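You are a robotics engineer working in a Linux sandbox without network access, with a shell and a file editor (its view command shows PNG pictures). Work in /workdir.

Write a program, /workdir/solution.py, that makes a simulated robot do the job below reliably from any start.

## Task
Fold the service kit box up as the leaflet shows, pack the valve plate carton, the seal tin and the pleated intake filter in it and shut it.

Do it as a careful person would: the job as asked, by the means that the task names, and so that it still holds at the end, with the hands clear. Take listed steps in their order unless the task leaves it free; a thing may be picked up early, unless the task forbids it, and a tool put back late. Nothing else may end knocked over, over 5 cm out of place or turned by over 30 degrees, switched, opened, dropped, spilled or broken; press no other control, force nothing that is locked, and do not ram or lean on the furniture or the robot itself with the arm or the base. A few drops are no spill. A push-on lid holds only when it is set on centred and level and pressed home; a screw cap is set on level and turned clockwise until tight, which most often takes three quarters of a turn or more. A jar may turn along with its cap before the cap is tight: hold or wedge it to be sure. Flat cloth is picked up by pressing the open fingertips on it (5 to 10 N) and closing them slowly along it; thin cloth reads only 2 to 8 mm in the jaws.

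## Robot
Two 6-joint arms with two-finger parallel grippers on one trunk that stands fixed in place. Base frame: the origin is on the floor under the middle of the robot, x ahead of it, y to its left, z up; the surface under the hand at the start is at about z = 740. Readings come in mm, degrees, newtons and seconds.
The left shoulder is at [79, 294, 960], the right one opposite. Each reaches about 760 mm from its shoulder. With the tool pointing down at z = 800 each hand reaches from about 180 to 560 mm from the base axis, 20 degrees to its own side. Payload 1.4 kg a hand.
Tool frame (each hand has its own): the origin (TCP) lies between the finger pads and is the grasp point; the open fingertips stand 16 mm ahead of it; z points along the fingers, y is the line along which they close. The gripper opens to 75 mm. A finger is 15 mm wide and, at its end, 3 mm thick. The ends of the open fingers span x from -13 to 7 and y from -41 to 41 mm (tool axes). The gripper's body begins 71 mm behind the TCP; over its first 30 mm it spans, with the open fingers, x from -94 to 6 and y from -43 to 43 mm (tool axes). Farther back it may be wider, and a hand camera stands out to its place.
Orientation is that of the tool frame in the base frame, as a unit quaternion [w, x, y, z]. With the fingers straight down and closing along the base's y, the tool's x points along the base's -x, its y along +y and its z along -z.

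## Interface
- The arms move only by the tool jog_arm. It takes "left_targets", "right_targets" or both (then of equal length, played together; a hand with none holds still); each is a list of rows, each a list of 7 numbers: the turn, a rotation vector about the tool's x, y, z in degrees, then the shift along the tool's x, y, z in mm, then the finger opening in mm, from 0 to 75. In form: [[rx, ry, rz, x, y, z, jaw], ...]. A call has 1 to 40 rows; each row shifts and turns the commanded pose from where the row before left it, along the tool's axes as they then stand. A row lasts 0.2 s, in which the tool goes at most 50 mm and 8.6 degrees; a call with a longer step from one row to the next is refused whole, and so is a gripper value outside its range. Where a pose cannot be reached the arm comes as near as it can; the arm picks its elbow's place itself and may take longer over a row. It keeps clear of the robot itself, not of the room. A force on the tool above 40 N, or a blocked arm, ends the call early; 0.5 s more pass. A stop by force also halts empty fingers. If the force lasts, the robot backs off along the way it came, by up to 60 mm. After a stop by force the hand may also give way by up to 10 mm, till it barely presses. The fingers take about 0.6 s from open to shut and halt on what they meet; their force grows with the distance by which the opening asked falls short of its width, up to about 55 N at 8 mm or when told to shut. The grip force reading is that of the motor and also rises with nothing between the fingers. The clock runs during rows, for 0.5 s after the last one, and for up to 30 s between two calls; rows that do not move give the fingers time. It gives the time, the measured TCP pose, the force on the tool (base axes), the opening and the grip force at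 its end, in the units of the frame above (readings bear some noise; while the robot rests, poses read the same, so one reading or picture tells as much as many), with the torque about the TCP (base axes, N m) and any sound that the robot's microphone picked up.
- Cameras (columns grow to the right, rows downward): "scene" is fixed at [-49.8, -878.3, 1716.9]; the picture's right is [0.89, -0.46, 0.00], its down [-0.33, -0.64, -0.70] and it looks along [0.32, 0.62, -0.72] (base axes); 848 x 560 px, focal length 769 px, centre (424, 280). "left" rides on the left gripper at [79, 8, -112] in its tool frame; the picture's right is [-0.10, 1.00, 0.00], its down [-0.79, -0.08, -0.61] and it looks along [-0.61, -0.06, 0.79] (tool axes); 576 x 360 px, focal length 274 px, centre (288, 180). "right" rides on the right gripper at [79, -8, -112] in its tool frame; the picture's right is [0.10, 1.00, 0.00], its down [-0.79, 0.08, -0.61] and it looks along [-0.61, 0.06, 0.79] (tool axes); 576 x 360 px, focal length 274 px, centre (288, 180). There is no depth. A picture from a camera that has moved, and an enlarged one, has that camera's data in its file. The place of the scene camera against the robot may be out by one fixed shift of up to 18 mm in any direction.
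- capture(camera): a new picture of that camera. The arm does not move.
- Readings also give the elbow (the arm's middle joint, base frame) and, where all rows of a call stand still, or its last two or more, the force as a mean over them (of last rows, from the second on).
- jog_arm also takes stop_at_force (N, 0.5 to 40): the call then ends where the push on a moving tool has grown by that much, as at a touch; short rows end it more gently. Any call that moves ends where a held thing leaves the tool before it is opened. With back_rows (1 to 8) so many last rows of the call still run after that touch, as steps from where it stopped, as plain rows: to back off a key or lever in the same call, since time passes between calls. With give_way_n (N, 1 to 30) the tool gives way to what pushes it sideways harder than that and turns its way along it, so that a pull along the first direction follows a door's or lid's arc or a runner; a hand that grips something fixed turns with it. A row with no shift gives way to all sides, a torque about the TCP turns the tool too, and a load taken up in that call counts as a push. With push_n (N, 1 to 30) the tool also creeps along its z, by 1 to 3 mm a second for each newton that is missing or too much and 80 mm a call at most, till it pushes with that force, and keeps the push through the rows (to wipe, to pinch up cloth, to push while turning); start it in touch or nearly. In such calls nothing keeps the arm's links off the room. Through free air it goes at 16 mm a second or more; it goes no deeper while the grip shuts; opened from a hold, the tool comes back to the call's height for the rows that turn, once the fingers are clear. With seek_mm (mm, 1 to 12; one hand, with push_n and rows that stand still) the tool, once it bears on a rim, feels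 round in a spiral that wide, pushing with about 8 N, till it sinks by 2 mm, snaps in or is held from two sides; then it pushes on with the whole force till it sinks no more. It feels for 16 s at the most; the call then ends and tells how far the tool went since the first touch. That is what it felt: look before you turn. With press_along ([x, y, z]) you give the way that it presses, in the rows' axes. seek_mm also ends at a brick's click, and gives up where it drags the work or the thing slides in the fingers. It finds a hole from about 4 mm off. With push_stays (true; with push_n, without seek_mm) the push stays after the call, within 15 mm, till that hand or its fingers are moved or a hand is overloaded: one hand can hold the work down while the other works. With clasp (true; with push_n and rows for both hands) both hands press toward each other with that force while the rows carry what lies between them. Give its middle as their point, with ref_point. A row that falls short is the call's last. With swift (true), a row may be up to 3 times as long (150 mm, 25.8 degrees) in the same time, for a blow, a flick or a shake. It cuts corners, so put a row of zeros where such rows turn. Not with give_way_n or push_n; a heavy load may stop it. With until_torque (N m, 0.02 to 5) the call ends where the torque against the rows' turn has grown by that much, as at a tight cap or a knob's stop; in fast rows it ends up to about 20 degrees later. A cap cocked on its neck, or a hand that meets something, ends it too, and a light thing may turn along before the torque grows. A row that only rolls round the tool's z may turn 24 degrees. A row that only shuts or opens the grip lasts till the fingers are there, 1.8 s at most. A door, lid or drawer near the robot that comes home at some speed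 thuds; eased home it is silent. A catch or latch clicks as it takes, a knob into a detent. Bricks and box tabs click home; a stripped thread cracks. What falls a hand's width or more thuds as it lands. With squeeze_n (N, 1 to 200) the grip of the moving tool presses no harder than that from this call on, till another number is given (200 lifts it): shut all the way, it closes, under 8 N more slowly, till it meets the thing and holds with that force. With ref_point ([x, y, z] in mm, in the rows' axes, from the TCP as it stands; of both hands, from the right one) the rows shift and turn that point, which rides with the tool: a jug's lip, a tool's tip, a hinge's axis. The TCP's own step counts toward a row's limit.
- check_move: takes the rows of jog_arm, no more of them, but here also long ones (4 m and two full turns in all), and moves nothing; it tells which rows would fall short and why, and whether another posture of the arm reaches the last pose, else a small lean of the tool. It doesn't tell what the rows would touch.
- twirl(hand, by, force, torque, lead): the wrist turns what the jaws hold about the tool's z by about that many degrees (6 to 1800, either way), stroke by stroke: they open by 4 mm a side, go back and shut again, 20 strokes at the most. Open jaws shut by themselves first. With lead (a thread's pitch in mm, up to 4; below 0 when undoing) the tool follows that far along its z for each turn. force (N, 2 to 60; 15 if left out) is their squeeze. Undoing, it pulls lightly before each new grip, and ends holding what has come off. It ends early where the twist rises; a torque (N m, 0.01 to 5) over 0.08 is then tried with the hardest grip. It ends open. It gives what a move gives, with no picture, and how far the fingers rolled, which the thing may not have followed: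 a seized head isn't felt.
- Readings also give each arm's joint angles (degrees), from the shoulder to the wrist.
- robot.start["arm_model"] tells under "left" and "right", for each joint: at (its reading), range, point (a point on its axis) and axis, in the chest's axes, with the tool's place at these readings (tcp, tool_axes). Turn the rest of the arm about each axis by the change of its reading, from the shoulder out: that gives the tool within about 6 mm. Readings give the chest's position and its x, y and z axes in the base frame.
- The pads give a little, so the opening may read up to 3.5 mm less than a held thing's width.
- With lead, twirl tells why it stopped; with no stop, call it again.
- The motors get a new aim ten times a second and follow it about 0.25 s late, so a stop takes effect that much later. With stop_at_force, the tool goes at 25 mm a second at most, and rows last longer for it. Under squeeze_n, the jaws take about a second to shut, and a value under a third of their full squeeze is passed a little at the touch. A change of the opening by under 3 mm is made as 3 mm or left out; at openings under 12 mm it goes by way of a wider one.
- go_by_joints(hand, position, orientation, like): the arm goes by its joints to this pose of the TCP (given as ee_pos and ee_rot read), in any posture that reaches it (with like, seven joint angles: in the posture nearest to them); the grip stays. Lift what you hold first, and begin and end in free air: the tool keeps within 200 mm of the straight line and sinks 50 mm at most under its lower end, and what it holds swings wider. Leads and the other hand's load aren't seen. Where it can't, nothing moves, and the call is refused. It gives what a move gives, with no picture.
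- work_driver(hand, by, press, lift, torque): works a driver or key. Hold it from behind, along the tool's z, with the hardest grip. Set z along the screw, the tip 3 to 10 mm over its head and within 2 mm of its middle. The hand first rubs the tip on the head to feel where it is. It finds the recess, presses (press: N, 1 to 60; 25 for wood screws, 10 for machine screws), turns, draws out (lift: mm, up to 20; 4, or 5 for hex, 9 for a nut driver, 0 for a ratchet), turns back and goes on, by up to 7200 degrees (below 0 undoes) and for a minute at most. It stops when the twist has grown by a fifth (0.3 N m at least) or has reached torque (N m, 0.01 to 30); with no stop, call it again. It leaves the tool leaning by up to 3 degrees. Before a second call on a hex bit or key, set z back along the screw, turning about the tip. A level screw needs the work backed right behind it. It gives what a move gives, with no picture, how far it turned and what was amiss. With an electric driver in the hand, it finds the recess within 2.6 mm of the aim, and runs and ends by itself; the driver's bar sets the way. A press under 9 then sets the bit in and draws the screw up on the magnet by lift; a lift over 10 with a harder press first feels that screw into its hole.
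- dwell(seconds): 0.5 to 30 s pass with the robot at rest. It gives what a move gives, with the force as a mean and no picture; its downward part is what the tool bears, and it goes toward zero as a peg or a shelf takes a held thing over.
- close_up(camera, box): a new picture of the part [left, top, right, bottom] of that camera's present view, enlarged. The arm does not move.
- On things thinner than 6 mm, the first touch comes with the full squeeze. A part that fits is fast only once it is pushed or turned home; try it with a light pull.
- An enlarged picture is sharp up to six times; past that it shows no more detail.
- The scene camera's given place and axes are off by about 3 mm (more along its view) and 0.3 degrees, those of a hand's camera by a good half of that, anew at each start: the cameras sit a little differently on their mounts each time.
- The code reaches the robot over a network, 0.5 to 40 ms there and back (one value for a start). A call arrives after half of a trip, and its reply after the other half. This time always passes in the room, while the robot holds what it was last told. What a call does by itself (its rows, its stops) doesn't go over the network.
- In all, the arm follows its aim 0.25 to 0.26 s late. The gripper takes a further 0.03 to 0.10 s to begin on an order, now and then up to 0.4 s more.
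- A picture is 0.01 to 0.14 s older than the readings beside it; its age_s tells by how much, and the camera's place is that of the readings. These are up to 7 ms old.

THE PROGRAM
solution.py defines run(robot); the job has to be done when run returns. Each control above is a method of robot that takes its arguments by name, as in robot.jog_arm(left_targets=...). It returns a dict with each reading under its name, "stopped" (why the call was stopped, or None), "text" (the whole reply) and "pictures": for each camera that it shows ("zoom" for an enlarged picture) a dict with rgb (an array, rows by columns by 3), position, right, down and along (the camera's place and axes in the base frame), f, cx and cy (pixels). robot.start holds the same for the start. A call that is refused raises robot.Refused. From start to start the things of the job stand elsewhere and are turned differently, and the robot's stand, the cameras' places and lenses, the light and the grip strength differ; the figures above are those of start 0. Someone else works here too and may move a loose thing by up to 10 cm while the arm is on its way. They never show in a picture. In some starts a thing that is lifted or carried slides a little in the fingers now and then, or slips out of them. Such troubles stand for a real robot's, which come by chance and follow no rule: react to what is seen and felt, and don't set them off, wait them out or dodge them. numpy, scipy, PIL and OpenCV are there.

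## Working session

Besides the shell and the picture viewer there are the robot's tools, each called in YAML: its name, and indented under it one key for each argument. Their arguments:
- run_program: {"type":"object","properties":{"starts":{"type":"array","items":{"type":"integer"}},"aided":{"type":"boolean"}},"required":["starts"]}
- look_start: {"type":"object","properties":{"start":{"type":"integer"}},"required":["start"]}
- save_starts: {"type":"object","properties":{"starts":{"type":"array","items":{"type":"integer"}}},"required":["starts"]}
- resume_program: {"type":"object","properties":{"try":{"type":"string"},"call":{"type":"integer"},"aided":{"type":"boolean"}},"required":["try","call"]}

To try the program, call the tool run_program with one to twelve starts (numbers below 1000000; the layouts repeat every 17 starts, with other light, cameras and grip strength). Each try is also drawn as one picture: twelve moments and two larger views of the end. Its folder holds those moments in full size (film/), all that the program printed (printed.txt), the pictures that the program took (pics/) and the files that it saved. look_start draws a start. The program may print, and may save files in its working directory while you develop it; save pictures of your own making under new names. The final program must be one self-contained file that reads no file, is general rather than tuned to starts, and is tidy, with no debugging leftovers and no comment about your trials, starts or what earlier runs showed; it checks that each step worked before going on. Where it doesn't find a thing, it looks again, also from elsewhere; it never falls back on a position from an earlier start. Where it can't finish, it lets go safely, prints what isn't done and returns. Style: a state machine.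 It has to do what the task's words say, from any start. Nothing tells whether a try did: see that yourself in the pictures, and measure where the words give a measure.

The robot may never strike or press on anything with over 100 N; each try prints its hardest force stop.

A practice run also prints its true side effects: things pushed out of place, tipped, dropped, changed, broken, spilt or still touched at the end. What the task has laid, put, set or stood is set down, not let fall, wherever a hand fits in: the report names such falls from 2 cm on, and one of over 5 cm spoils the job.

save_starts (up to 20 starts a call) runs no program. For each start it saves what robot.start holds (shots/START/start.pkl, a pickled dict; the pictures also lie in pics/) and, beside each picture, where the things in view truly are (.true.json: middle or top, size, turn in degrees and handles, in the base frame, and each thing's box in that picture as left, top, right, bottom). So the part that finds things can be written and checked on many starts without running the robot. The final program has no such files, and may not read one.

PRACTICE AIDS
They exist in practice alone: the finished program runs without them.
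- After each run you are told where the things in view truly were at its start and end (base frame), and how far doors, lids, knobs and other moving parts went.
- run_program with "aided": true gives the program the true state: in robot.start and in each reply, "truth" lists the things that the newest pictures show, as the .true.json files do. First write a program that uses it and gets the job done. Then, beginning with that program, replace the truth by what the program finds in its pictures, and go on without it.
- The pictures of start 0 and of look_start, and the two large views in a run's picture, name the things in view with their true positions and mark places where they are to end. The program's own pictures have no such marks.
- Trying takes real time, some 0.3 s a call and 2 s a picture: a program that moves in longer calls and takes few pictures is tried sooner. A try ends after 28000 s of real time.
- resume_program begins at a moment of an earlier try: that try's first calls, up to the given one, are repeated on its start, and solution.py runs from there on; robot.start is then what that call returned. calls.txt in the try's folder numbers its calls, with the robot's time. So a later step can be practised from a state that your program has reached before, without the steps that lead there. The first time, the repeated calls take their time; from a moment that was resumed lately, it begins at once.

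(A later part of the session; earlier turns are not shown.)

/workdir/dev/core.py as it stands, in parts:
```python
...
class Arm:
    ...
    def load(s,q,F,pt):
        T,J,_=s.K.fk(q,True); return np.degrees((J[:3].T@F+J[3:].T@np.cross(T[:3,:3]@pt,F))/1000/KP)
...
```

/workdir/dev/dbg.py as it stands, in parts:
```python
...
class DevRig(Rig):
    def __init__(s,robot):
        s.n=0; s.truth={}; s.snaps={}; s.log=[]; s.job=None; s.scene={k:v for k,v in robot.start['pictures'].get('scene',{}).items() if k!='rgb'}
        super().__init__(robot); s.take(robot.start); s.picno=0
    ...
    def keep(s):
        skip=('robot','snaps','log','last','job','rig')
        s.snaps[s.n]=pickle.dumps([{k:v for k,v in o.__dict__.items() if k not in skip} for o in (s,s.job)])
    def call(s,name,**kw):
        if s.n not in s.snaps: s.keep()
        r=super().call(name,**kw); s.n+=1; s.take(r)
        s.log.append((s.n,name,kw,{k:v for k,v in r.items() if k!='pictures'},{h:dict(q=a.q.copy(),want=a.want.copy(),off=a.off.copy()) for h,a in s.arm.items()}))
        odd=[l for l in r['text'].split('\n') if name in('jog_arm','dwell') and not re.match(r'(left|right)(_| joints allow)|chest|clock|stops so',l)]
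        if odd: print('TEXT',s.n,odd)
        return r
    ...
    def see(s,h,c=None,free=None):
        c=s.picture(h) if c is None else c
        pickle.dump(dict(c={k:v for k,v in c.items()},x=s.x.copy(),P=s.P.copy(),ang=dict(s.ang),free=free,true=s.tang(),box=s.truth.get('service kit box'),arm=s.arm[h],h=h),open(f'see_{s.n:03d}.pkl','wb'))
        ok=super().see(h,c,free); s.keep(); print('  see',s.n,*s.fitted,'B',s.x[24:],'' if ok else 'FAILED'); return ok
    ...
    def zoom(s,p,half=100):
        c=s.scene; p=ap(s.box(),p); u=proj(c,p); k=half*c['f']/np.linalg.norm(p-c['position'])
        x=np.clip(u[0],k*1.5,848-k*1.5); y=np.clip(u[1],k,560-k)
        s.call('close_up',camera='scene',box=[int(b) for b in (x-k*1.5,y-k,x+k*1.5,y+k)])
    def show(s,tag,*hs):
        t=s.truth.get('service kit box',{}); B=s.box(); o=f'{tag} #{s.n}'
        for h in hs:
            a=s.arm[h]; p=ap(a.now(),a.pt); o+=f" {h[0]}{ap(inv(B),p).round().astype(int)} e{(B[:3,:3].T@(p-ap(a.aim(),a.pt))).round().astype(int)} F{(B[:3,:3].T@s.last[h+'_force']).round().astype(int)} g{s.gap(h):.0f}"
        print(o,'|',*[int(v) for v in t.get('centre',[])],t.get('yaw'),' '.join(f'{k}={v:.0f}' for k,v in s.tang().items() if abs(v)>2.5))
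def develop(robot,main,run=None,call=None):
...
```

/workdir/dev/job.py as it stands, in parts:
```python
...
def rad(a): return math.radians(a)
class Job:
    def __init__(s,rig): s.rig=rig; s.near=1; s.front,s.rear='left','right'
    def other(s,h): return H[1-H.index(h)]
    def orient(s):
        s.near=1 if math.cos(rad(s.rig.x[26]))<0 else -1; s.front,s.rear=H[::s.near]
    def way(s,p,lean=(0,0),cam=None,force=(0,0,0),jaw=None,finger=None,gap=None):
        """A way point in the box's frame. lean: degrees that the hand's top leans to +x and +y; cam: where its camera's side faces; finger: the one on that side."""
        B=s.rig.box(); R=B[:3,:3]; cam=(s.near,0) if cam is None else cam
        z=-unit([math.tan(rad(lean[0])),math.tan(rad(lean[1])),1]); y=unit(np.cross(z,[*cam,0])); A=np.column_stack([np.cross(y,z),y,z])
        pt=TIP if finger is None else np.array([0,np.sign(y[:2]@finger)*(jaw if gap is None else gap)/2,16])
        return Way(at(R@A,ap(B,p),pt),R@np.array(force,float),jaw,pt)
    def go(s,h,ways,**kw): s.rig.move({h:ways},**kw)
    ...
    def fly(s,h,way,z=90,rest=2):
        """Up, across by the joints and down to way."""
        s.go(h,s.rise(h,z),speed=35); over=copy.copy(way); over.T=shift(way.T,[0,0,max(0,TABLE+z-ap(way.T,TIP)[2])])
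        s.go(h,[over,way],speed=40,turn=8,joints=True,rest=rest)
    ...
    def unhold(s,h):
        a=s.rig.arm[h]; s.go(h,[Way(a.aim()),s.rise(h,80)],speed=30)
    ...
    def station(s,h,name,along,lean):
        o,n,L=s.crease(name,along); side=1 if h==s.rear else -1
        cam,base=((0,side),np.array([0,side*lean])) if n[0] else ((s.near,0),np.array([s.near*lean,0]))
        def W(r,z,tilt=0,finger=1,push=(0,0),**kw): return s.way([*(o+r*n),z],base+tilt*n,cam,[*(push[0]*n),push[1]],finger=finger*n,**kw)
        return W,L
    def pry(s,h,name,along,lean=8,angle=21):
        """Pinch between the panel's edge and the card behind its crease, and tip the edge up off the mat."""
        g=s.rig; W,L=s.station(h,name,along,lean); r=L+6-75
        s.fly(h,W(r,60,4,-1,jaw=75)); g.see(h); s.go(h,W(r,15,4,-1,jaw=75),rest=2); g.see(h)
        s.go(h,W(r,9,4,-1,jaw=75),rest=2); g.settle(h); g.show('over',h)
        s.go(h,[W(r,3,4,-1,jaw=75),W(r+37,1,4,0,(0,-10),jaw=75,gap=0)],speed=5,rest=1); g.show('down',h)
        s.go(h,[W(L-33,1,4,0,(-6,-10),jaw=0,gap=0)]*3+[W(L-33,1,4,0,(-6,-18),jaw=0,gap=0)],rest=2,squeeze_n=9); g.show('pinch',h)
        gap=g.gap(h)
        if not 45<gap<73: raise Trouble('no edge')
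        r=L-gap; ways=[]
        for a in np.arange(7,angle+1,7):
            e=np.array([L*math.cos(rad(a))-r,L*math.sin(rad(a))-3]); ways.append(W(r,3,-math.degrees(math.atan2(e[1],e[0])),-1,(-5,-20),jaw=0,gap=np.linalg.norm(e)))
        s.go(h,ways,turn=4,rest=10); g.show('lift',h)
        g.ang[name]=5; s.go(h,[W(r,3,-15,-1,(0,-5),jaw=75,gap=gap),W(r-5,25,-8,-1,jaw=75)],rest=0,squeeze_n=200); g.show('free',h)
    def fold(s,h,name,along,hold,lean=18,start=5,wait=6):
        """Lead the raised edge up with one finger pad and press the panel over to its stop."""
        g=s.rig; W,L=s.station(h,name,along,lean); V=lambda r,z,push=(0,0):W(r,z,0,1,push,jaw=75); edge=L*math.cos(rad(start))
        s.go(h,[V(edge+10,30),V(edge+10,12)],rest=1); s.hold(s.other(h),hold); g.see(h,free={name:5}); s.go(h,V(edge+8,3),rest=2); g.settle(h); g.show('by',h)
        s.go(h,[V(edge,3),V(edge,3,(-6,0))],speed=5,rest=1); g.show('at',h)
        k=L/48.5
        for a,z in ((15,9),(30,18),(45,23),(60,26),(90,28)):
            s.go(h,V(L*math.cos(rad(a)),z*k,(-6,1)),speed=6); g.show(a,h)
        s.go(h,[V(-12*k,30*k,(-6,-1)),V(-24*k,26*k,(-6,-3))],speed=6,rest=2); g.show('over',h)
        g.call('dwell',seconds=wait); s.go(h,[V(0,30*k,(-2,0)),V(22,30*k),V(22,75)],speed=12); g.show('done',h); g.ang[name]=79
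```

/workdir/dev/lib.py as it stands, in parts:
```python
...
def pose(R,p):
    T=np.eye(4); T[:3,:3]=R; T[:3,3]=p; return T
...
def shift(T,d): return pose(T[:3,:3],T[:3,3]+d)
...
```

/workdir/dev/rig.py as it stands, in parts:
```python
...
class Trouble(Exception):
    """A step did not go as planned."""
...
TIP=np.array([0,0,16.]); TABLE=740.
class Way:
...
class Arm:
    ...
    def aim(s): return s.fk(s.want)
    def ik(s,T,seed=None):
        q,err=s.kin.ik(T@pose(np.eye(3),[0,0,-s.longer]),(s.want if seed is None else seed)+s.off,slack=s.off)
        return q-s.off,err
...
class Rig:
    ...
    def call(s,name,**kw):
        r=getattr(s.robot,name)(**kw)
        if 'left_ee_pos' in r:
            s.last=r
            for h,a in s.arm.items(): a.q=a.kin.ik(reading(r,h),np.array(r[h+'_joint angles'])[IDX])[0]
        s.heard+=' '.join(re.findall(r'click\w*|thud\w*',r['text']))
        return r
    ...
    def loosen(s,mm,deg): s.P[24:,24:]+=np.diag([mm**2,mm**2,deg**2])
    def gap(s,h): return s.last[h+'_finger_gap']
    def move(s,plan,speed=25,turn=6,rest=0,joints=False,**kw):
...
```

View /workdir/start0/pics/000_scene.png

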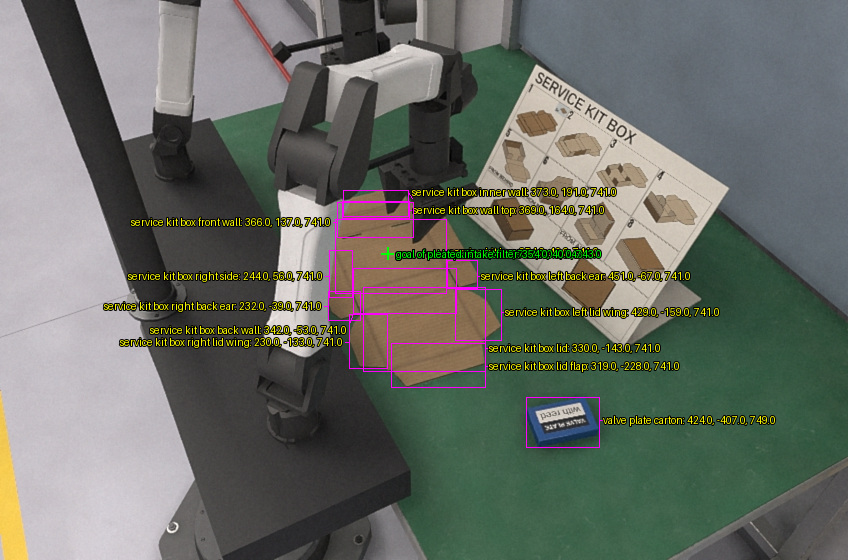

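```bash
cd /workdir; ls runs | tail -5; ls runs/029_start6 runs/029_start6/pics; cat runs/029_start6/printed.txt; ls v | head -50; cat shots/6/pics/000_scene.true.json | head -c 5000
```

```text
025_start6
026_start6
027_start6
028_start6
029_start6
runs/029_start6:
calls.txt
film
film.png
log.pkl
pics
printed.txt
see_033.pkl
see_035.pkl
see_045.pkl
see_048.pkl
snaps.pkl
solution.py

runs/029_start6/pics:
043_right.json
043_right.png
045_right.json
045_right.png
058_left.json
058_left.png
061_right.json
061_right.png
079_zoom.json
079_zoom.png
  see 33 right 126 0.11 [ 0.   0.   0.   0.2 -0.3 -0.2] {} B [384.1 -84.2 168. ] 
  see 35 right 85 0.08 [-0.  -0.   0.1  0.1  0.1 -0. ] {} B [384.  -84.2 168. ] 
over #37 r[-66  39  10] e[ 0 -1  1] F[1 0 2] g75 | 385 -85 741 168.0 
down #38 r[-103   39    4] e[ 0 -1  3] F[-2 -4 12] g75 | 385 -85 741 168.0 
pinch #39 r[-100   38    0] e[ 2 -2 -1] F[-8 -3 15] g57 | 384 -85 741 168.0 
lift #40 r[-72  38   1] e[ 6 -2 -2] F[-9 -1 17] g54 | 384 -85 741 168.0 side-=21
free #41 r[-83  32  28] e[-10  -8   3] F[5 4 2] g75 | 383 -85 741 168.0 side-=5
  see 45 left 125 0.09 [-0.4 -0.  -0.4 -3.  -2.8  1.4] {} B [383.  -85.2 168.4] 
  see 48 right 103 0.17 [-0.  -0.1 -0.1  1.  -0.3  0.8] {'side-': 6} B [382.5 -84.7 168.2] 
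by #52 r[-143   39    5] e[ 0 -1  2] F[-5 -3  9] g75 | 383 -85 741 168.0 side-=5
at #53 r[-132   38    7] e[ 3 -2  4] F[-10  -3   0] g75 | 383 -85 741 168.0 side-=5
15 #54 r[-132   39    9] e[ 2 -1  0] F[-9 -1 -4] g75 | 383 -85 741 168.0 side-=7
30 #55 r[-130   39   17] e[-1 -1 -1] F[-12  -2  -4] g75 | 383 -85 741 168.0 side-=17
45 #56 r[-127   38   24] e[-6 -2  1] F[-14  -3  -3] g75 | 383 -85 741 168.0 side-=26
60 #57 r[-123   38   31] e[-12  -2   5] F[-14  -2  -2] g75 | 383 -85 741 168.0 side-=37
90 #58 r[-105   37   44] e[-19  -3  16] F[-11   0   3] g75 | 383 -85 741 168.0 side-=65
over #59 r[-63  38  26] e[ 0 -2  0] F[-11  -2   2] g75 | 383 -85 741 168.0 side-=135
done #61 r[-110   37   74] e[-2 -3 -1] F[ 1  0 -4] g75 | 383 -85 741 168.0 side-=80
a.png
b.png
leaf.png
scenes0.png
scenes1.png
scenes2.png
{"time_s": 0.0, "things": [{"name": "service kit box", "centre": [384.0, -87.0, 741.0], "size": [173.0, 143.0, 3.0], "yaw": 168.0, "tilt": 0, "foot_top_z": [740.0, 743.0], "box": [269, 260, 445, 347]}, {"name": "valve plate carton", "centre": [414.0, -471.0, 749.0], "size": [92.0, 58.0, 18.0], "yaw": 103.0, "tilt": 0, "foot_top_z": [740.0, 758.0], "box": [554, 411, 679, 503]}, {"name": "service kit box inside", "top": [383.0, -89.0, 743.0], "size": [146.0, 106.0], "yaw": 168.0}, {"name": "seal tin", "centre": [338.0, 272.0, 750.0], "size": [53.0, 53.0, 20.0], "yaw": 96.0, "tilt": 0, "foot_top_z": [740.0, 760.0], "box": [188, 196, 218, 221]}, {"name": "pleated intake filter", "centre": [457.0, 211.0, 751.0], "size": [46.0, 46.0, 22.0], "yaw": 125.0, "tilt": 0, "foot_top_z": [740.0, 762.0], "box": [274, 189, 305, 214]}, {"name": "service kit box lid", "centre": [345.0, -270.0, 741.0], "moves": "turns", "axis": [-0.98, 0.2, 0.0], "pivot": [359.0, -204.0, 741.0], "now": 0.0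, "shut_open": [90.0, 0.0], "box": [323, 331, 522, 444]}, {"name": "service kit box back wall", "centre": [364.0, -181.0, 741.0], "moves": "turns", "axis": [-0.98, 0.2, 0.0], "pivot": [369.0, -157.0, 741.0], "now": -0.0, "shut_open": [90.0, 0.0], "box": [305, 310, 463, 370]}, {"name": "service kit box right front ear", "centre": [295.0, 31.0, 741.0], "handles": [[304.0, 52.0, 741.0]], "moves": "turns", "axis": [0.98, -0.2, 0.0], "pivot": [289.0, 2.0, 741.0], "now": -0.0, "shut_open": [90.0, 0.0], "box": [226, 269, 268, 297]}, {"name": "service kit box right lid wing", "centre": [247.0, -252.0, 741.0], "handles": [[231.0, -260.0, 741.0]], "moves": "turns", "axis": [0.2, 0.98, 0.0], "pivot": [265.0, -253.0, 741.0], "now": 0.0, "shut_open": [90.0, 0.0], "box": [301, 370, 367, 442]}, {"name": "service kit box right back ear", "centre": [256.0, -158.0, 741.0], "handles": [[256.0, -179.0, 741.0]], "moves": "turns", "axis": [-0.98, 0.2, 0.0], "pivot": [261.0, -131.0, 741.0], "now": 0.0, "shut_open": [90.0, 0.0], "box": [264, 344, 317, 381]}, {"name": "service kit box inner wall", "centre": [414.0, 60.0, 741.0], "handles": [[417.0, 75.0, 741.0]], "moves": "turns", "axis": [0.98, -0.2, 0.0], "pivot": [409.0, 37.0, 741.0], "now": 0.0, "shut_open": [90.0, 0.0], "box": [254, 231, 377, 269]}, {"name": "service kit box wall top", "centre": [409.0, 33.0, 741.0], "moves": "turns", "axis": [0.98, -0.2, 0.0], "pivot": [408.0, 30.0, 741.0], "now": -0.0, "shut_open": [90.0, 0.0], "box": [260, 244, 379, 271]}, {"name": "service kit box lid flap", "centre": [328.0, -354.0, 741.0], "handles": [[325.0, -366.0, 741.0]], "moves": "turns", "axis": [-0.98, 0.2, 0.0], "pivot": [332.0, -334.0, 741.0], "now": 0.0, "shut_open": [90.0, 0.0], "box": [375, 397, 529, 466]}, {"name": "service kit box left lid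 wing", "centre": [443.0, -293.0, 741.0], "handles": [[454.0, -307.0, 741.0]], "moves": "turns", "axis": [-0.2, -0.98, 0.0], "pivot": [426.0, -286.0, 741.0], "now": 0.0, "shut_open": [90.0, 0.0], "box": [462, 332, 542, 392]}, {"name": "service kit box front wall", "centre": [403.0, 7.0, 741.0], "moves": "turns", "axis": [0.98, -0.2, 0.0], "pivot": [398.0, -17.0, 741.0], "now": -0.0, "shut_open": [90.0, 0.0], "box": [258, 245, 395, 288]}, {"name": "service kit box left back ear", "centre": [472.0, -203.0, 741.0], "handles": [[459.0, -221.0, 741.0]], "moves": "turns", "axis": [-0.98, 0.2, 0.0], "pivot": [478.0, -177.0, 741.0], "now": 0.0, "shut_open": [90.0, 0.0], "box": [445, 300, 492, 332]}]}
```

View /workdir/v/leaf.png

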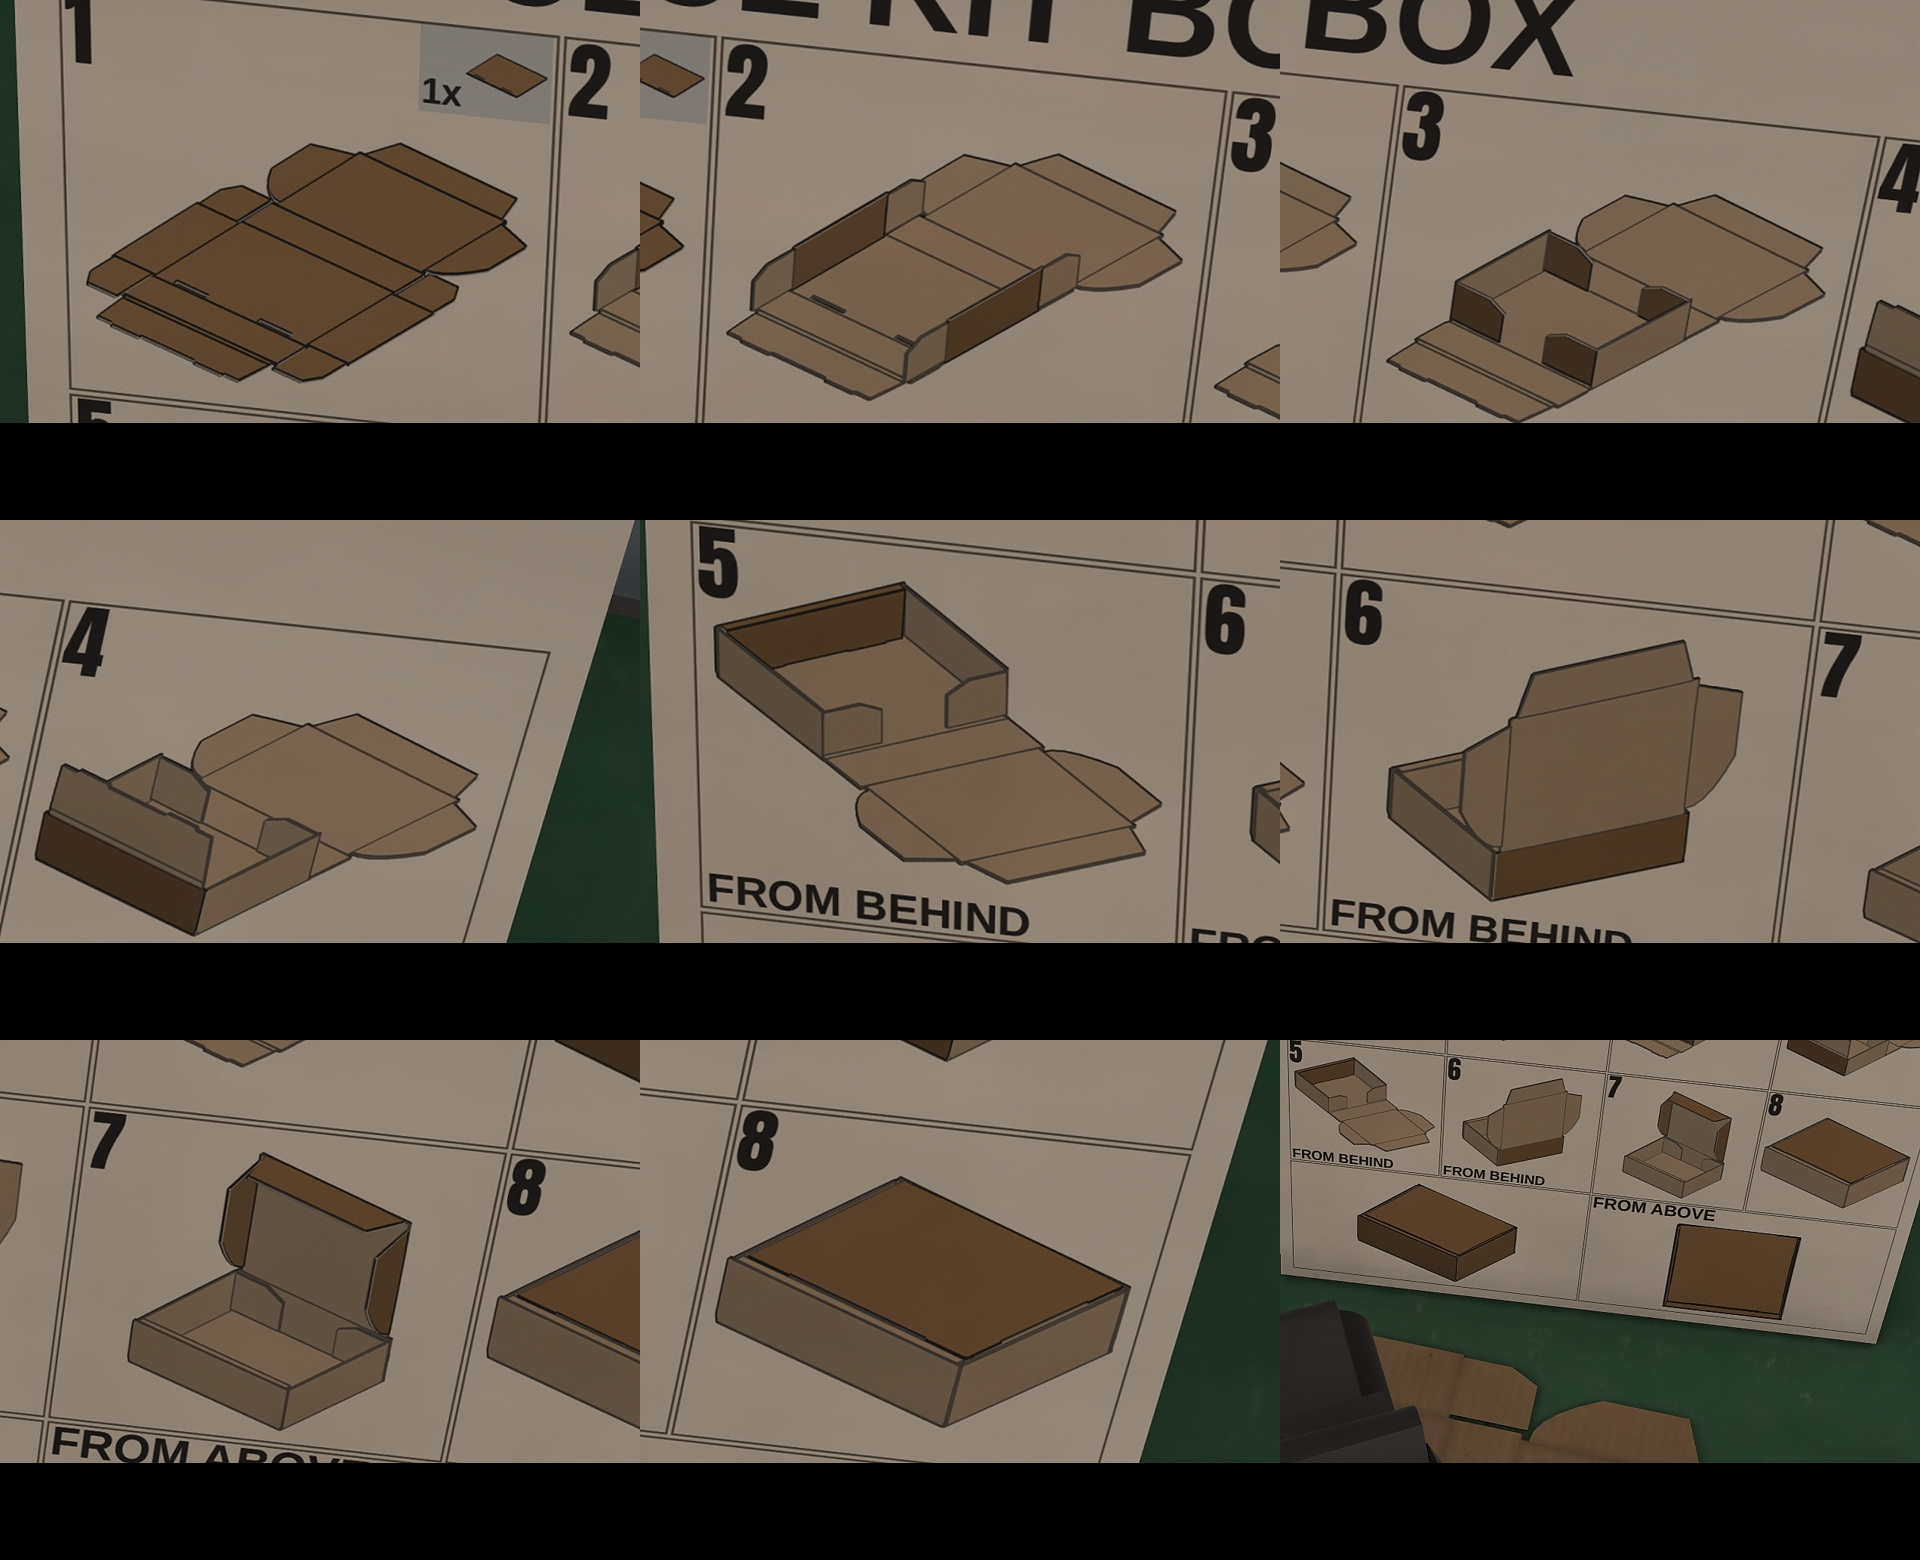

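View /workdir/runs/029_start6/pics/079_zoom.png

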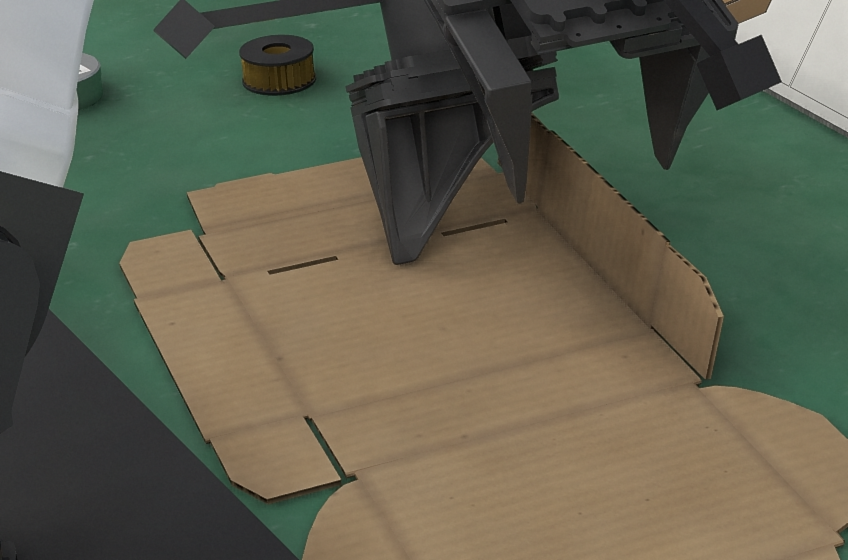

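```bash
cd /workdir; cat >> dev/job.py <<'EOF'
    def drag(s,h,name,goal):
        """Take the blank by a standing side and set it down at goal (x, y, yaw)."""
        g=s.rig; W,L=s.station(h,name,10,0)
        s.fly(h,W(5,75,5,0,jaw=50)); g.see(h,free={name:5}); s.go(h,W(4,24,5,0,jaw=50),rest=1)
        s.go(h,[W(4,24,5,0,jaw=0)]*2,rest=2,squeeze_n=30); g.show('grip',h)
        if not 0.5<g.gap(h)<8: raise Trouble('no wall')
        g.x[24:]=[*goal[:2],g.x[26]+(goal[2]-g.x[26]+180)%360-180]; g.loosen(6,3)
        a=g.arm[h]; s.go(h,[Way(shift(a.aim(),[0,0,4])),W(4,28,5,0),W(4,24,5,0)],speed=15,turn=4,rest=2); g.show('there',h)
        s.go(h,[W(4,24,5,0,jaw=50)]*3+[W(5,80,5,0,jaw=75)],squeeze_n=200); g.see(h,free={name:5}); g.show('left',h)
    def ear(s,h,end,sg,wait=3):
        """Sweep one standing ear inward with the closed fingers."""
        g=s.rig; lean=(0,end*18); hinge=np.array([sg*90.,end*68.2])
        def W(a,z=24,r=36,off=8,push=0):
            d=np.array([-sg*math.sin(rad(a)),end*math.cos(rad(a))]); n=np.array([sg*math.cos(rad(a)),end*math.sin(rad(a))])
            return s.way([*(hinge+r*d+off*n),z],lean,(0,end),[*(-push*n),0],jaw=0)
        s.fly(h,W(0,70,off=24),z=70,rest=0); s.go(h,[W(0,off=24),W(0,push=1)],speed=15); g.show('by',h)
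        for a in (30,60,90,115,135): s.go(h,W(a,push=1+a/100),speed=10); g.show(a,h)
        g.call('dwell',seconds=wait); s.go(h,[W(100,off=14),W(80,30,off=16),W(80,70,off=16)],speed=15); g.show('done',h)
        g.ang[('bear' if end>0 else 'fear')+'+-'[sg<0]]=75
EOF
cat > solution.py <<'EOF'
import sys; sys.path.insert(0,'/workdir/dev')
from dbg import *
def run(robot): develop(robot,main,'029',61)
def main(j,g):
    j.unhold('left'); j.go('left',j.way([0,-150,110],(0,-10),jaw=75),speed=40)
    j.drag('right','side-',(360,-40,180))
    j.pry('right','side+',40)
    j.fold('right','side+',40,(0,-40)); g.zoom([0,0,20],140)
    j.ear('right',1,1); j.ear('right',1,-1); g.zoom([0,0,20],140)
EOF
```

```text
(no output)
```

resume_program:
  try: "029_start6"
  call: 61
  aided: true

```text
start 6: the program ran to its end; ended at 100 s after 7 calls; force stops 0; side effects: kit box left side is still touched; picture: runs/030_start6/film.png
truly, at the start (base frame, mm): service kit box middle [384.0, -87.0, 741.0], turned 168.0 degrees; valve plate carton middle [414.0, -471.0, 749.0], turned 103.0 degrees; service kit box inside top [383.0, -89.0, 743.0], turned 168.0 degrees; seal tin middle [338.0, 272.0, 750.0], turned 96.0 degrees; pleated intake filter middle [457.0, 211.0, 751.0], turned 125.0 degrees; service kit box lid middle [345.0, -270.0, 741.0], turned to 0.0 degrees (shut 90.0, open 0.0); service kit box back wall middle [364.0, -181.0, 741.0], turned to -0.0 degrees (shut 90.0, open 0.0); service kit box right front ear middle [295.0, 31.0, 741.0], turned to -0.0 degrees (shut 90.0, open 0.0); service kit box right lid wing middle [247.0, -252.0, 741.0], turned to 0.0 degrees (shut 90.0, open 0.0); service kit box right back ear middle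 [256.0, -158.0, 741.0], turned to 0.0 degrees (shut 90.0, open 0.0); service kit box inner wall middle [414.0, 60.0, 741.0], turned to 0.0 degrees (shut 90.0, open 0.0); service kit box wall top middle [409.0, 33.0, 741.0], turned to -0.0 degrees (shut 90.0, open 0.0); service kit box lid flap middle [328.0, -354.0, 741.0], turned to 0.0 degrees (shut 90.0, open 0.0); service kit box left lid wing middle [443.0, -293.0, 741.0], turned to 0.0 degrees (shut 90.0, open 0.0); service kit box front wall middle [403.0, 7.0, 741.0], turned to -0.0 degrees (shut 90.0, open 0.0); service kit box left back ear middle [472.0, -203.0, 741.0], turned to 0.0 degrees (shut 90.0, open 0.0)
truly, at the end (base frame, mm): service kit box middle [382.0, -85.0, 741.0], turned 168.0 degrees; valve plate carton middle [414.0, -471.0, 749.0], turned 103.0 degrees; service kit box inside top [382.0, -86.0, 743.0], turned 168.0 degrees; seal tin middle [338.0, 272.0, 750.0], turned 96.0 degrees; pleated intake filter middle [457.0, 211.0, 751.0], turned 125.0 degrees; service kit box left side middle [469.0, -103.0, 766.0], turned to 84.5 degrees (shut 90.0, open 0.0); service kit box left back ear middle [451.0, -196.0, 765.0], turned to -1.2 degrees (shut 90.0, open 0.0); service kit box left front ear middle [490.0, -7.0, 765.0], turned to -1.2 degrees (shut 90.0, open 0.0); service kit box inner wall middle [413.0, 62.0, 742.0], turned to -0.0 degrees (shut 90.0, open 0.0); service kit box wall top middle [408.0, 36.0, 742.0], turned to -0.0 degrees (shut 90.0, open 0.0); service kit box back wall middle [363.0, -178.0, 742.0], turned to 0.0 degrees (shut 90.0, open 0.0); service kit box front wall middle [402.0, 9.0, 742.0], turned to 0.1 degrees (shut 90.0, open 0.0); service kit box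 right front ear middle [294.0, 33.0, 742.0], turned to 0.1 degrees (shut 90.0, open 0.0); service kit box left lid wing middle [442.0, -290.0, 742.0], turned to 0.0 degrees (shut 90.0, open 0.0); service kit box lid middle [344.0, -267.0, 742.0], turned to -0.0 degrees (shut 90.0, open 0.0); service kit box right side middle [274.0, -62.0, 742.0], turned to 0.2 degrees (shut 90.0, open 0.0)
truly, parts that move: service kit box lid turns from 90 (shut) to 0 (open) degrees: 0 at the start, -0.1 to 0 on the way, -0 at the end; service kit box back wall turns from 90 (shut) to 0 (open) degrees: -0 at the start, -0 to 0.2 on the way, 0 at the end; service kit box right front ear turns from 90 (shut) to 0 (open) degrees: -0 at the start, -0 to 0.2 on the way, 0.1 at the end; service kit box right lid wing turns from 90 (shut) to 0 (open) degrees: 0 at the start, 0 to 0 on the way, 0 at the end; service kit box right back ear turns from 90 (shut) to 0 (open) degrees: 0 at the start, 0 to 0.2 on the way, 0.2 at the end; service kit box inner wall turns from 90 (shut) to 0 (open) degrees: 0 at the start, 0 to 0 on the way, -0 at the end; service kit box wall top turns from 90 (shut) to 0 (open) degrees: -0 at the start, -0 to -0 on the way, -0 at the end; service kit box lid flap turns from 90 (shut) to 0 (open) degrees: 0 at the start, 0 to 0 on the way, 0 at the end
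  see 66 right 49 0.11 [0.1 0.3 0.2 2.1 0.3 0.1] {'side-': 6} B [382.4 -84.6 168.2] 
grip #68 r[-89  12  20] e[ 1  2 -4] F[6 6 2] g2 | 382 -85 741 168.0 side-=84
Traceback (most recent call last):
  File "/workdir/dev/dbg.py", line 42, in develop
    try: main(job,g)
         ~~~~^^^^^^^
  File "solution.py", line 6, in main
    j.drag('right','side-',(360,-40,180))
    ~~~~~~^^^^^^^^^^^^^^^^^^^^^^^^^^^^^^^
  File "/workdir/dev/job.py", line 72, in drag
    a=g.arm[h]; s.go(h,[Way(shift(a.aim(),[0,0,4])),W(4,28,5,0),W(4,24,5,0)],speed=15,turn=4,rest=2); g.show('there',h)
                                                    ~^^^^^^^^^^
  File "/workdir/dev/job.py", line 39, in W
    def W(r,z,tilt=0,finger=1,push=(0,0),**kw): return s.way([*(o+r*n),z],base+tilt*n,cam,[*(push[0]*n),push[1]],finger=finger*n,**kw)
                                                       ~~~~~^^^^^^^^^^^^^^^^^^^^^^^^^^^^^^^^^^^^^^^^^^^^^^^^^^^^^^^^^^^^^^^^^^^^^^^^^^
  File "/workdir/dev/job.py", line 12, in way
    pt=TIP if finger is None else np.array([0,np.sign(y[:2]@finger)*(jaw if gap is None else gap)/2,16])
                                              ~~~~~~~~~~~~~~~~~~~~~^^~~~~~~~~~~~~~~~~~~~~~~~~~~~~
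TypeError: unsupported operand type(s) for *: 'float' and 'NoneType'
```

```bash
cd /workdir; cat > dev/dry.py <<'EOF'
# dry run of solution.py on ideal kinematics: catches code errors, reach and arm-arm guard trouble
import sys; sys.path.insert(0,'/workdir/dev')
import dbg,os
from dbg import *
class Fake:
    def __init__(s,st):
        s.start=pickle.load(open(f'/workdir/shots/{st}/start.pkl','rb')); s.t=0; s.g=None; s.warned=set()
        s.start['truth']=json.load(open(f'/workdir/shots/{st}/pics/000_scene.true.json'))['things']
    def bind(s,g): s.g=g; s.T={h:g.arm[h].cmd.copy() for h in H}; s.q={h:g.arm[h].q.copy() for h in H}; s.jaw={h:g.arm[h].jaw for h in H}
    def reply(s):
        r={'text':'','stopped':None,'clock':s.t,'pictures':{}}
        for h in H:
            x,y,z,w=Rot.from_matrix(s.T[h][:3,:3]).as_quat(); q=np.zeros(7); q[IDX]=s.q[h]
            r.update({h+'_ee_pos':s.T[h][:3,3],h+'_ee_rot':[w,x,y,z],h+'_joint angles':q,h+'_force':np.zeros(3),h+'_finger_gap':s.jaw[h] or 55})
        return r
    def jog_arm(s,left_targets=None,right_targets=None,**kw):
        R={h:r for h,r in zip(H,(left_targets,right_targets)) if r}; worst={}
        for i in range(len(next(iter(R.values())))):
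            for h,rows in R.items():
                r=rows[i]; s.T[h]=s.T[h]@pose(rv(r[:3]),r[3:6]); s.jaw[h]=r[6]; k=s.g.arm[h].kin; s.q[h],e=k.ik(s.T[h],s.q[h])
                m=np.minimum(s.q[h]-k.lim[:,0],k.lim[:,1]-s.q[h])
                if m.min()<4: worst[h+' limit']=(int(m.argmin())+1,s.q[h].round())
                if s.q[h][2]<30: worst[h+' stretched']=s.q[h].round()
                for p in ([-43,0,-170],[-43,0,-100],[79,0,-112],[-43,0,-240]):
                    P=ap(s.T[h],p)
                    if P[0]<158+45 and 825-45<P[2]<870+45 and abs(P[1])<470: worst[h+' plate']=P.round()
            d=min(np.linalg.norm(ap(s.T['left'],[-43.6,0,-a])-ap(s.T['right'],[-43.6,0,-b])) for a in (170,240) for b in (170,240))
            if d<150: worst['guard']=min(round(d),worst.get('guard',999))
            s.t+=.2
        s.t+=.5
        if worst: print('   !!',s.g.n+1,worst)
        return s.reply()
    def dwell(s,seconds): s.t+=seconds; return s.reply()
    def capture(s,camera): r=s.reply(); r['pictures'][camera]=None; return r
    def close_up(s,**k): return s.reply()
import json
if __name__=='__main__':
    os.makedirs('/tmp/dry',exist_ok=True); os.chdir('/tmp/dry'); dbg.DRY=True
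    DevRig.see=lambda s,*a,**k:True
    if len(sys.argv)<3: DevRig.show=lambda s,*a:None
    Job.check=lambda s,ok,why:None
    ns={}; exec(open('/workdir/solution.py').read(),ns); f=Fake(sys.argv[1] if len(sys.argv)>1 else 6); ns['run'](f); print('dry time',round(f.t),'calls',f.g.n)
EOF
python - <<'EOF'
import re
p='/workdir/dev/dbg.py'; s=open(p).read()
s=s.replace("    try: main(job,g)\n","    if hasattr(robot,'bind'): robot.bind(g)\n    try: main(job,g)\n")
s=s.replace("    if run:\n","    if not run:\n        t=g.truth['service kit box']; g.x[24:]=[*t['centre'][:2],t['yaw']]; g.P[24:,24:]=np.diag([1,1,.2]); job.orient()\n        for h in H: g.see(h,robot.start['pictures'][h])\n    else:\n")
open(p,'w').write(s)
p='/workdir/dev/job.py'; s=open(p).read()
s=s.replace("pt=TIP if finger is None else","pt=TIP if finger is None or not np.any(finger) else")
s=s.replace("if not 45<gap<73: raise Trouble('no edge')","s.check(45<gap<73,'no edge')").replace("if not 0.5<g.gap(h)<8: raise Trouble('no wall')","s.check(0.5<g.gap(h)<8,'no wall')")
s=s.replace("    def other(s,h)","    def check(s,ok,why):\n        if not ok: raise Trouble(why)\n    def other(s,h)")
s=s.replace("s.go(h,W(4,24,5,0,jaw=50),rest=1)","s.go(h,W(4,27,5,0,jaw=50),rest=1)").replace("W(4,24,5,0,jaw=0)","W(4,27,5,0,jaw=0)").replace("W(4,28,5,0),W(4,24,5,0)]","W(4,31,5,0),W(4,27,5,0)]").replace("[W(4,24,5,0,jaw=50)]*3","[W(4,27,5,0,jaw=50)]*3")
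s=s.replace("g.show('done',h); g.ang[name]=79","g.ang[name]=79; g.keep(); g.show('done',h)")
open(p,'w').write(s)
EOF
sed -i "s/    j.unhold('left');/    g.ang['side-']=80; j.unhold('left');/" solution.py; python dev/dry.py
```

```text
TEXT 62 ['']
TEXT 63 ['']
TEXT 64 ['']
TEXT 65 ['']
TEXT 66 ['']
TEXT 67 ['']
   !! 68 {'guard': 90}
TEXT 68 ['']
   !! 69 {'guard': 87}
TEXT 69 ['']
   !! 70 {'guard': 90}
TEXT 70 ['']
   !! 71 {'guard': 87}
TEXT 71 ['']
TEXT 72 ['']
TEXT 73 ['']
TEXT 74 ['']
TEXT 75 ['']
TEXT 76 ['']
TEXT 77 ['']
TEXT 78 ['']
TEXT 79 ['']
TEXT 80 ['']
TEXT 81 ['']
TEXT 82 ['']
TEXT 83 ['']
TEXT 84 ['']
TEXT 85 ['']
TEXT 86 ['']
TEXT 87 ['']
TEXT 88 ['']
TEXT 89 ['']
TEXT 90 ['']
TEXT 91 ['']
TEXT 92 ['']
TEXT 93 ['']
TEXT 94 ['']
TEXT 95 ['']
TEXT 97 ['']
TEXT 98 ['']
TEXT 99 ['']
TEXT 100 ['']
TEXT 101 ['']
TEXT 102 ['']
TEXT 103 ['']
TEXT 104 ['']
TEXT 105 ['']
TEXT 106 ['']
TEXT 107 ['']
TEXT 108 ['']
TEXT 109 ['']
TEXT 110 ['']
TEXT 111 ['']
TEXT 112 ['']
TEXT 113 ['']
TEXT 114 ['']
TEXT 115 ['']
TEXT 116 ['']
dry time 82 calls 117
```

```bash
cd /workdir; sed -i "s/if name in('jog_arm','dwell') and not/if l and name in('jog_arm','dwell') and not/" dev/dbg.py
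sed -i "s/j.way(\[0,-150,110\],(0,-10),jaw=75)/j.way([0,-230,110],(0,-15),jaw=75)/" solution.py; python dev/dry.py
```

```text
dry time 82 calls 117
```

resume_program:
  try: "029_start6"
  call: 61
  aided: true

```text
start 6: the program crashed; ended at 90 s after 0 calls; force stops 0; side effects: kit box is still touched; picture: runs/031_start6/film.png
truly, at the start (base frame, mm): service kit box middle [384.0, -87.0, 741.0], turned 168.0 degrees; valve plate carton middle [414.0, -471.0, 749.0], turned 103.0 degrees; service kit box inside top [383.0, -89.0, 743.0], turned 168.0 degrees; seal tin middle [338.0, 272.0, 750.0], turned 96.0 degrees; pleated intake filter middle [457.0, 211.0, 751.0], turned 125.0 degrees; service kit box lid middle [345.0, -270.0, 741.0], turned to 0.0 degrees (shut 90.0, open 0.0); service kit box back wall middle [364.0, -181.0, 741.0], turned to -0.0 degrees (shut 90.0, open 0.0); service kit box right front ear middle [295.0, 31.0, 741.0], turned to -0.0 degrees (shut 90.0, open 0.0); service kit box right lid wing middle [247.0, -252.0, 741.0], turned to 0.0 degrees (shut 90.0, open 0.0); service kit box right back ear middle [256.0, -158.0, 741.0], turned to 0.0 degrees (shut 90.0, open 0.0); service kit box inner wall middle [414.0, 60.0, 741.0], turned to 0.0 degrees (shut 90.0, open 0.0); service kit box wall top middle [409.0, 33.0, 741.0], turned to -0.0 degrees (shut 90.0, open 0.0); service kit box lid flap middle [328.0, -354.0, 741.0], turned to 0.0 degrees (shut 90.0, open 0.0); service kit box left lid wing middle [443.0, -293.0, 741.0], turned to 0.0 degrees (shut 90.0, open 0.0); service kit box front wall middle [403.0, 7.0, 741.0], turned to -0.0 degrees (shut 90.0, open 0.0); service kit box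 left back ear middle [472.0, -203.0, 741.0], turned to 0.0 degrees (shut 90.0, open 0.0)
truly, at the end (base frame, mm): service kit box middle [383.0, -85.0, 741.0], turned 168.0 degrees; valve plate carton middle [414.0, -471.0, 749.0], turned 103.0 degrees; service kit box inside top [382.0, -86.0, 743.0], turned 168.0 degrees; seal tin middle [338.0, 272.0, 750.0], turned 96.0 degrees; pleated intake filter middle [457.0, 211.0, 751.0], turned 125.0 degrees; service kit box front wall middle [402.0, 9.0, 742.0], turned to 0.1 degrees (shut 90.0, open 0.0); service kit box wall top middle [408.0, 36.0, 742.0], turned to -0.0 degrees (shut 90.0, open 0.0); service kit box left side middle [472.0, -103.0, 765.0], turned to 79.6 degrees (shut 90.0, open 0.0); service kit box left back ear middle [452.0, -197.0, 765.0], turned to -1.2 degrees (shut 90.0, open 0.0); service kit box inner wall middle [414.0, 62.0, 742.0], turned to -0.0 degrees (shut 90.0, open 0.0); service kit box left front ear middle [492.0, -8.0, 765.0], turned to -1.2 degrees (shut 90.0, open 0.0); service kit box right front ear middle [295.0, 34.0, 742.0], turned to 0.1 degrees (shut 90.0, open 0.0); service kit box right side middle [274.0, -62.0, 742.0], turned to 0.2 degrees (shut 90.0, open 0.0); service kit box back wall middle [363.0, -178.0, 741.0], turned to 0.0 degrees (shut 90.0, open 0.0); service kit box left lid wing middle [442.0, -290.0, 742.0], turned to 0.0 degrees (shut 90.0, open 0.0); service kit box right back ear middle [255.0, -155.0, 742.0], turned to 0.2 degrees (shut 90.0, open 0.0)
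truly, parts that move: service kit box lid turns from 90 (shut) to 0 (open) degrees: 0 at the start, 0 to 0 on the way, 0 at the end; service kit box back wall turns from 90 (shut) to 0 (open) degrees: -0 at the start, -0 to -0 on the way, 0 at the end; service kit box right front ear turns from 90 (shut) to 0 (open) degrees: -0 at the start, -0 to 0.1 on the way, 0.1 at the end; service kit box right lid wing turns from 90 (shut) to 0 (open) degrees: 0 at the start, 0 to 0 on the way, 0 at the end; service kit box right back ear turns from 90 (shut) to 0 (open) degrees: 0 at the start, 0 to 0.2 on the way, 0.2 at the end; service kit box inner wall turns from 90 (shut) to 0 (open) degrees: 0 at the start, 0 to 0 on the way, -0 at the end; service kit box wall top turns from 90 (shut) to 0 (open) degrees: -0 at the start, -0 to -0 on the way, -0 at the end; service kit box lid flap turns from 90 (shut) to 0 (open) degrees: 0 at the start, 0 to 0 on the way, 0 at the end
Traceback (most recent call last):
  File "solution.py", line 3, in run
    def run(robot): develop(robot,main,'029',61)
                    ~~~~~~~^^^^^^^^^^^^^^^^^^^^^
  File "/workdir/dev/dbg.py", line 45, in develop
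    if hasattr(robot,'bind'): robot.bind(g)
                              ~~~~~~~~~~^^^
TypeError: Robot.__getattr__.<locals>.call() takes 0 positional arguments but 1 was given
```

```bash
cd /workdir; sed -i "s/if hasattr(robot,'bind')/if type(robot).__name__=='Fake'/" dev/dbg.py
```

```text
(no output)
```

resume_program:
  try: "029_start6"
  call: 61
  aided: true

```text
start 6: the program ran to its end; ended at 103 s after 8 calls; force stops 0; side effects: kit box left side is still touched; picture: runs/032_start6/film.png
truly, at the start (base frame, mm): service kit box middle [384.0, -87.0, 741.0], turned 168.0 degrees; valve plate carton middle [414.0, -471.0, 749.0], turned 103.0 degrees; service kit box inside top [383.0, -89.0, 743.0], turned 168.0 degrees; seal tin middle [338.0, 272.0, 750.0], turned 96.0 degrees; pleated intake filter middle [457.0, 211.0, 751.0], turned 125.0 degrees; service kit box lid middle [345.0, -270.0, 741.0], turned to 0.0 degrees (shut 90.0, open 0.0); service kit box back wall middle [364.0, -181.0, 741.0], turned to -0.0 degrees (shut 90.0, open 0.0); service kit box right front ear middle [295.0, 31.0, 741.0], turned to -0.0 degrees (shut 90.0, open 0.0); service kit box right lid wing middle [247.0, -252.0, 741.0], turned to 0.0 degrees (shut 90.0, open 0.0); service kit box right back ear middle [256.0, -158.0, 741.0], turned to 0.0 degrees (shut 90.0, open 0.0); service kit box inner wall middle [414.0, 60.0, 741.0], turned to 0.0 degrees (shut 90.0, open 0.0); service kit box wall top middle [409.0, 33.0, 741.0], turned to -0.0 degrees (shut 90.0, open 0.0); service kit box lid flap middle [328.0, -354.0, 741.0], turned to 0.0 degrees (shut 90.0, open 0.0); service kit box left lid wing middle [443.0,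 -293.0, 741.0], turned to 0.0 degrees (shut 90.0, open 0.0); service kit box front wall middle [403.0, 7.0, 741.0], turned to -0.0 degrees (shut 90.0, open 0.0); service kit box left back ear middle [472.0, -203.0, 741.0], turned to 0.0 degrees (shut 90.0, open 0.0)
truly, at the end (base frame, mm): service kit box middle [363.0, -41.0, 746.0], turned 179.0 degrees; valve plate carton middle [414.0, -471.0, 749.0], turned 103.0 degrees; service kit box inside top [363.0, -43.0, 747.0], turned 179.0 degrees; pleated intake filter middle [457.0, 211.0, 751.0], turned 125.0 degrees; service kit box left side middle [452.0, -42.0, 773.0], turned to 82.7 degrees (shut 90.0, open 0.0); service kit box left back ear middle [451.0, -137.0, 773.0], turned to -1.2 degrees (shut 90.0, open 0.0); service kit box left front ear middle [453.0, 55.0, 773.0], turned to -1.2 degrees (shut 90.0, open 0.0); service kit box back wall middle [362.0, -137.0, 746.0], turned to -0.2 degrees (shut 90.0, open 0.0); service kit box front wall middle [364.0, 54.0, 746.0], turned to 0.1 degrees (shut 90.0, open 0.0); service kit box inner wall middle [364.0, 109.0, 746.0], turned to -0.0 degrees (shut 90.0, open 0.0); service kit box wall top middle [364.0, 82.0, 746.0], turned to -0.0 degrees (shut 90.0, open 0.0); service kit box left lid wing middle [461.0, -232.0, 749.0], turned to 0.0 degrees (shut 90.0, open 0.0); service kit box lid middle [361.0, -228.0, 746.0], turned to 0.2 degrees (shut 90.0, open 0.0); service kit box right side middle [252.0, -40.0, 742.0], turned to 0.2 degrees (shut 90.0, open 0.0); service kit box right back ear middle [252.0, -136.0, 742.0], turned to 0.2 degrees (shut 90.0, open 0.0); service kit box right front ear middle [253.0, 57.0, 742.0], turned to 0.1 degrees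 (shut 90.0, open 0.0)
truly, parts that move: service kit box lid turns from 90 (shut) to 0 (open) degrees: 0 at the start, 0 to 0.2 on the way, 0.2 at the end; service kit box back wall turns from 90 (shut) to 0 (open) degrees: -0 at the start, -0.2 to -0 on the way, -0.2 at the end; service kit box right front ear turns from 90 (shut) to 0 (open) degrees: -0 at the start, -0 to 0.1 on the way, 0.1 at the end; service kit box right lid wing turns from 90 (shut) to 0 (open) degrees: 0 at the start, 0 to 0 on the way, 0 at the end; service kit box right back ear turns from 90 (shut) to 0 (open) degrees: 0 at the start, 0 to 0.2 on the way, 0.2 at the end; service kit box inner wall turns from 90 (shut) to 0 (open) degrees: 0 at the start, 0 to 0 on the way, -0 at the end; service kit box wall top turns from 90 (shut) to 0 (open) degrees: -0 at the start, -0 to -0 on the way, -0 at the end; service kit box lid flap turns from 90 (shut) to 0 (open) degrees: 0 at the start, 0 to 0 on the way, 0 at the end
  see 66 right 73 0.14 [ 0.2  0.2  0.3  1.8 -0.4 -0.7] {'side-': 81} B [382.4 -84.7 168.2] 
grip #68 r[-89  11  23] e[ 2  1 -4] F[1 2 2] g2 | 382 -85 742 168.0 side-=84
TEXT 69 ['right hand out of reach, approached as far as the arm can: row 6 (row 6: the arm would meet the other arm; short by 3.0 mm and 1.0 degrees)']
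TROUBLE right hand out of reach, approached as far as the arm can: row 6 (row 6: the arm would meet the other arm; short by 3.0 mm and 1.0 degrees)
end #69 l[ -71 -182  108] e[-1 -1 -2] F[ 0  0 -3] g75 r[-92  13  31] e[0 0 0] F[11  9  0] g2 | 363 -41 746 179.0 side-=83
```

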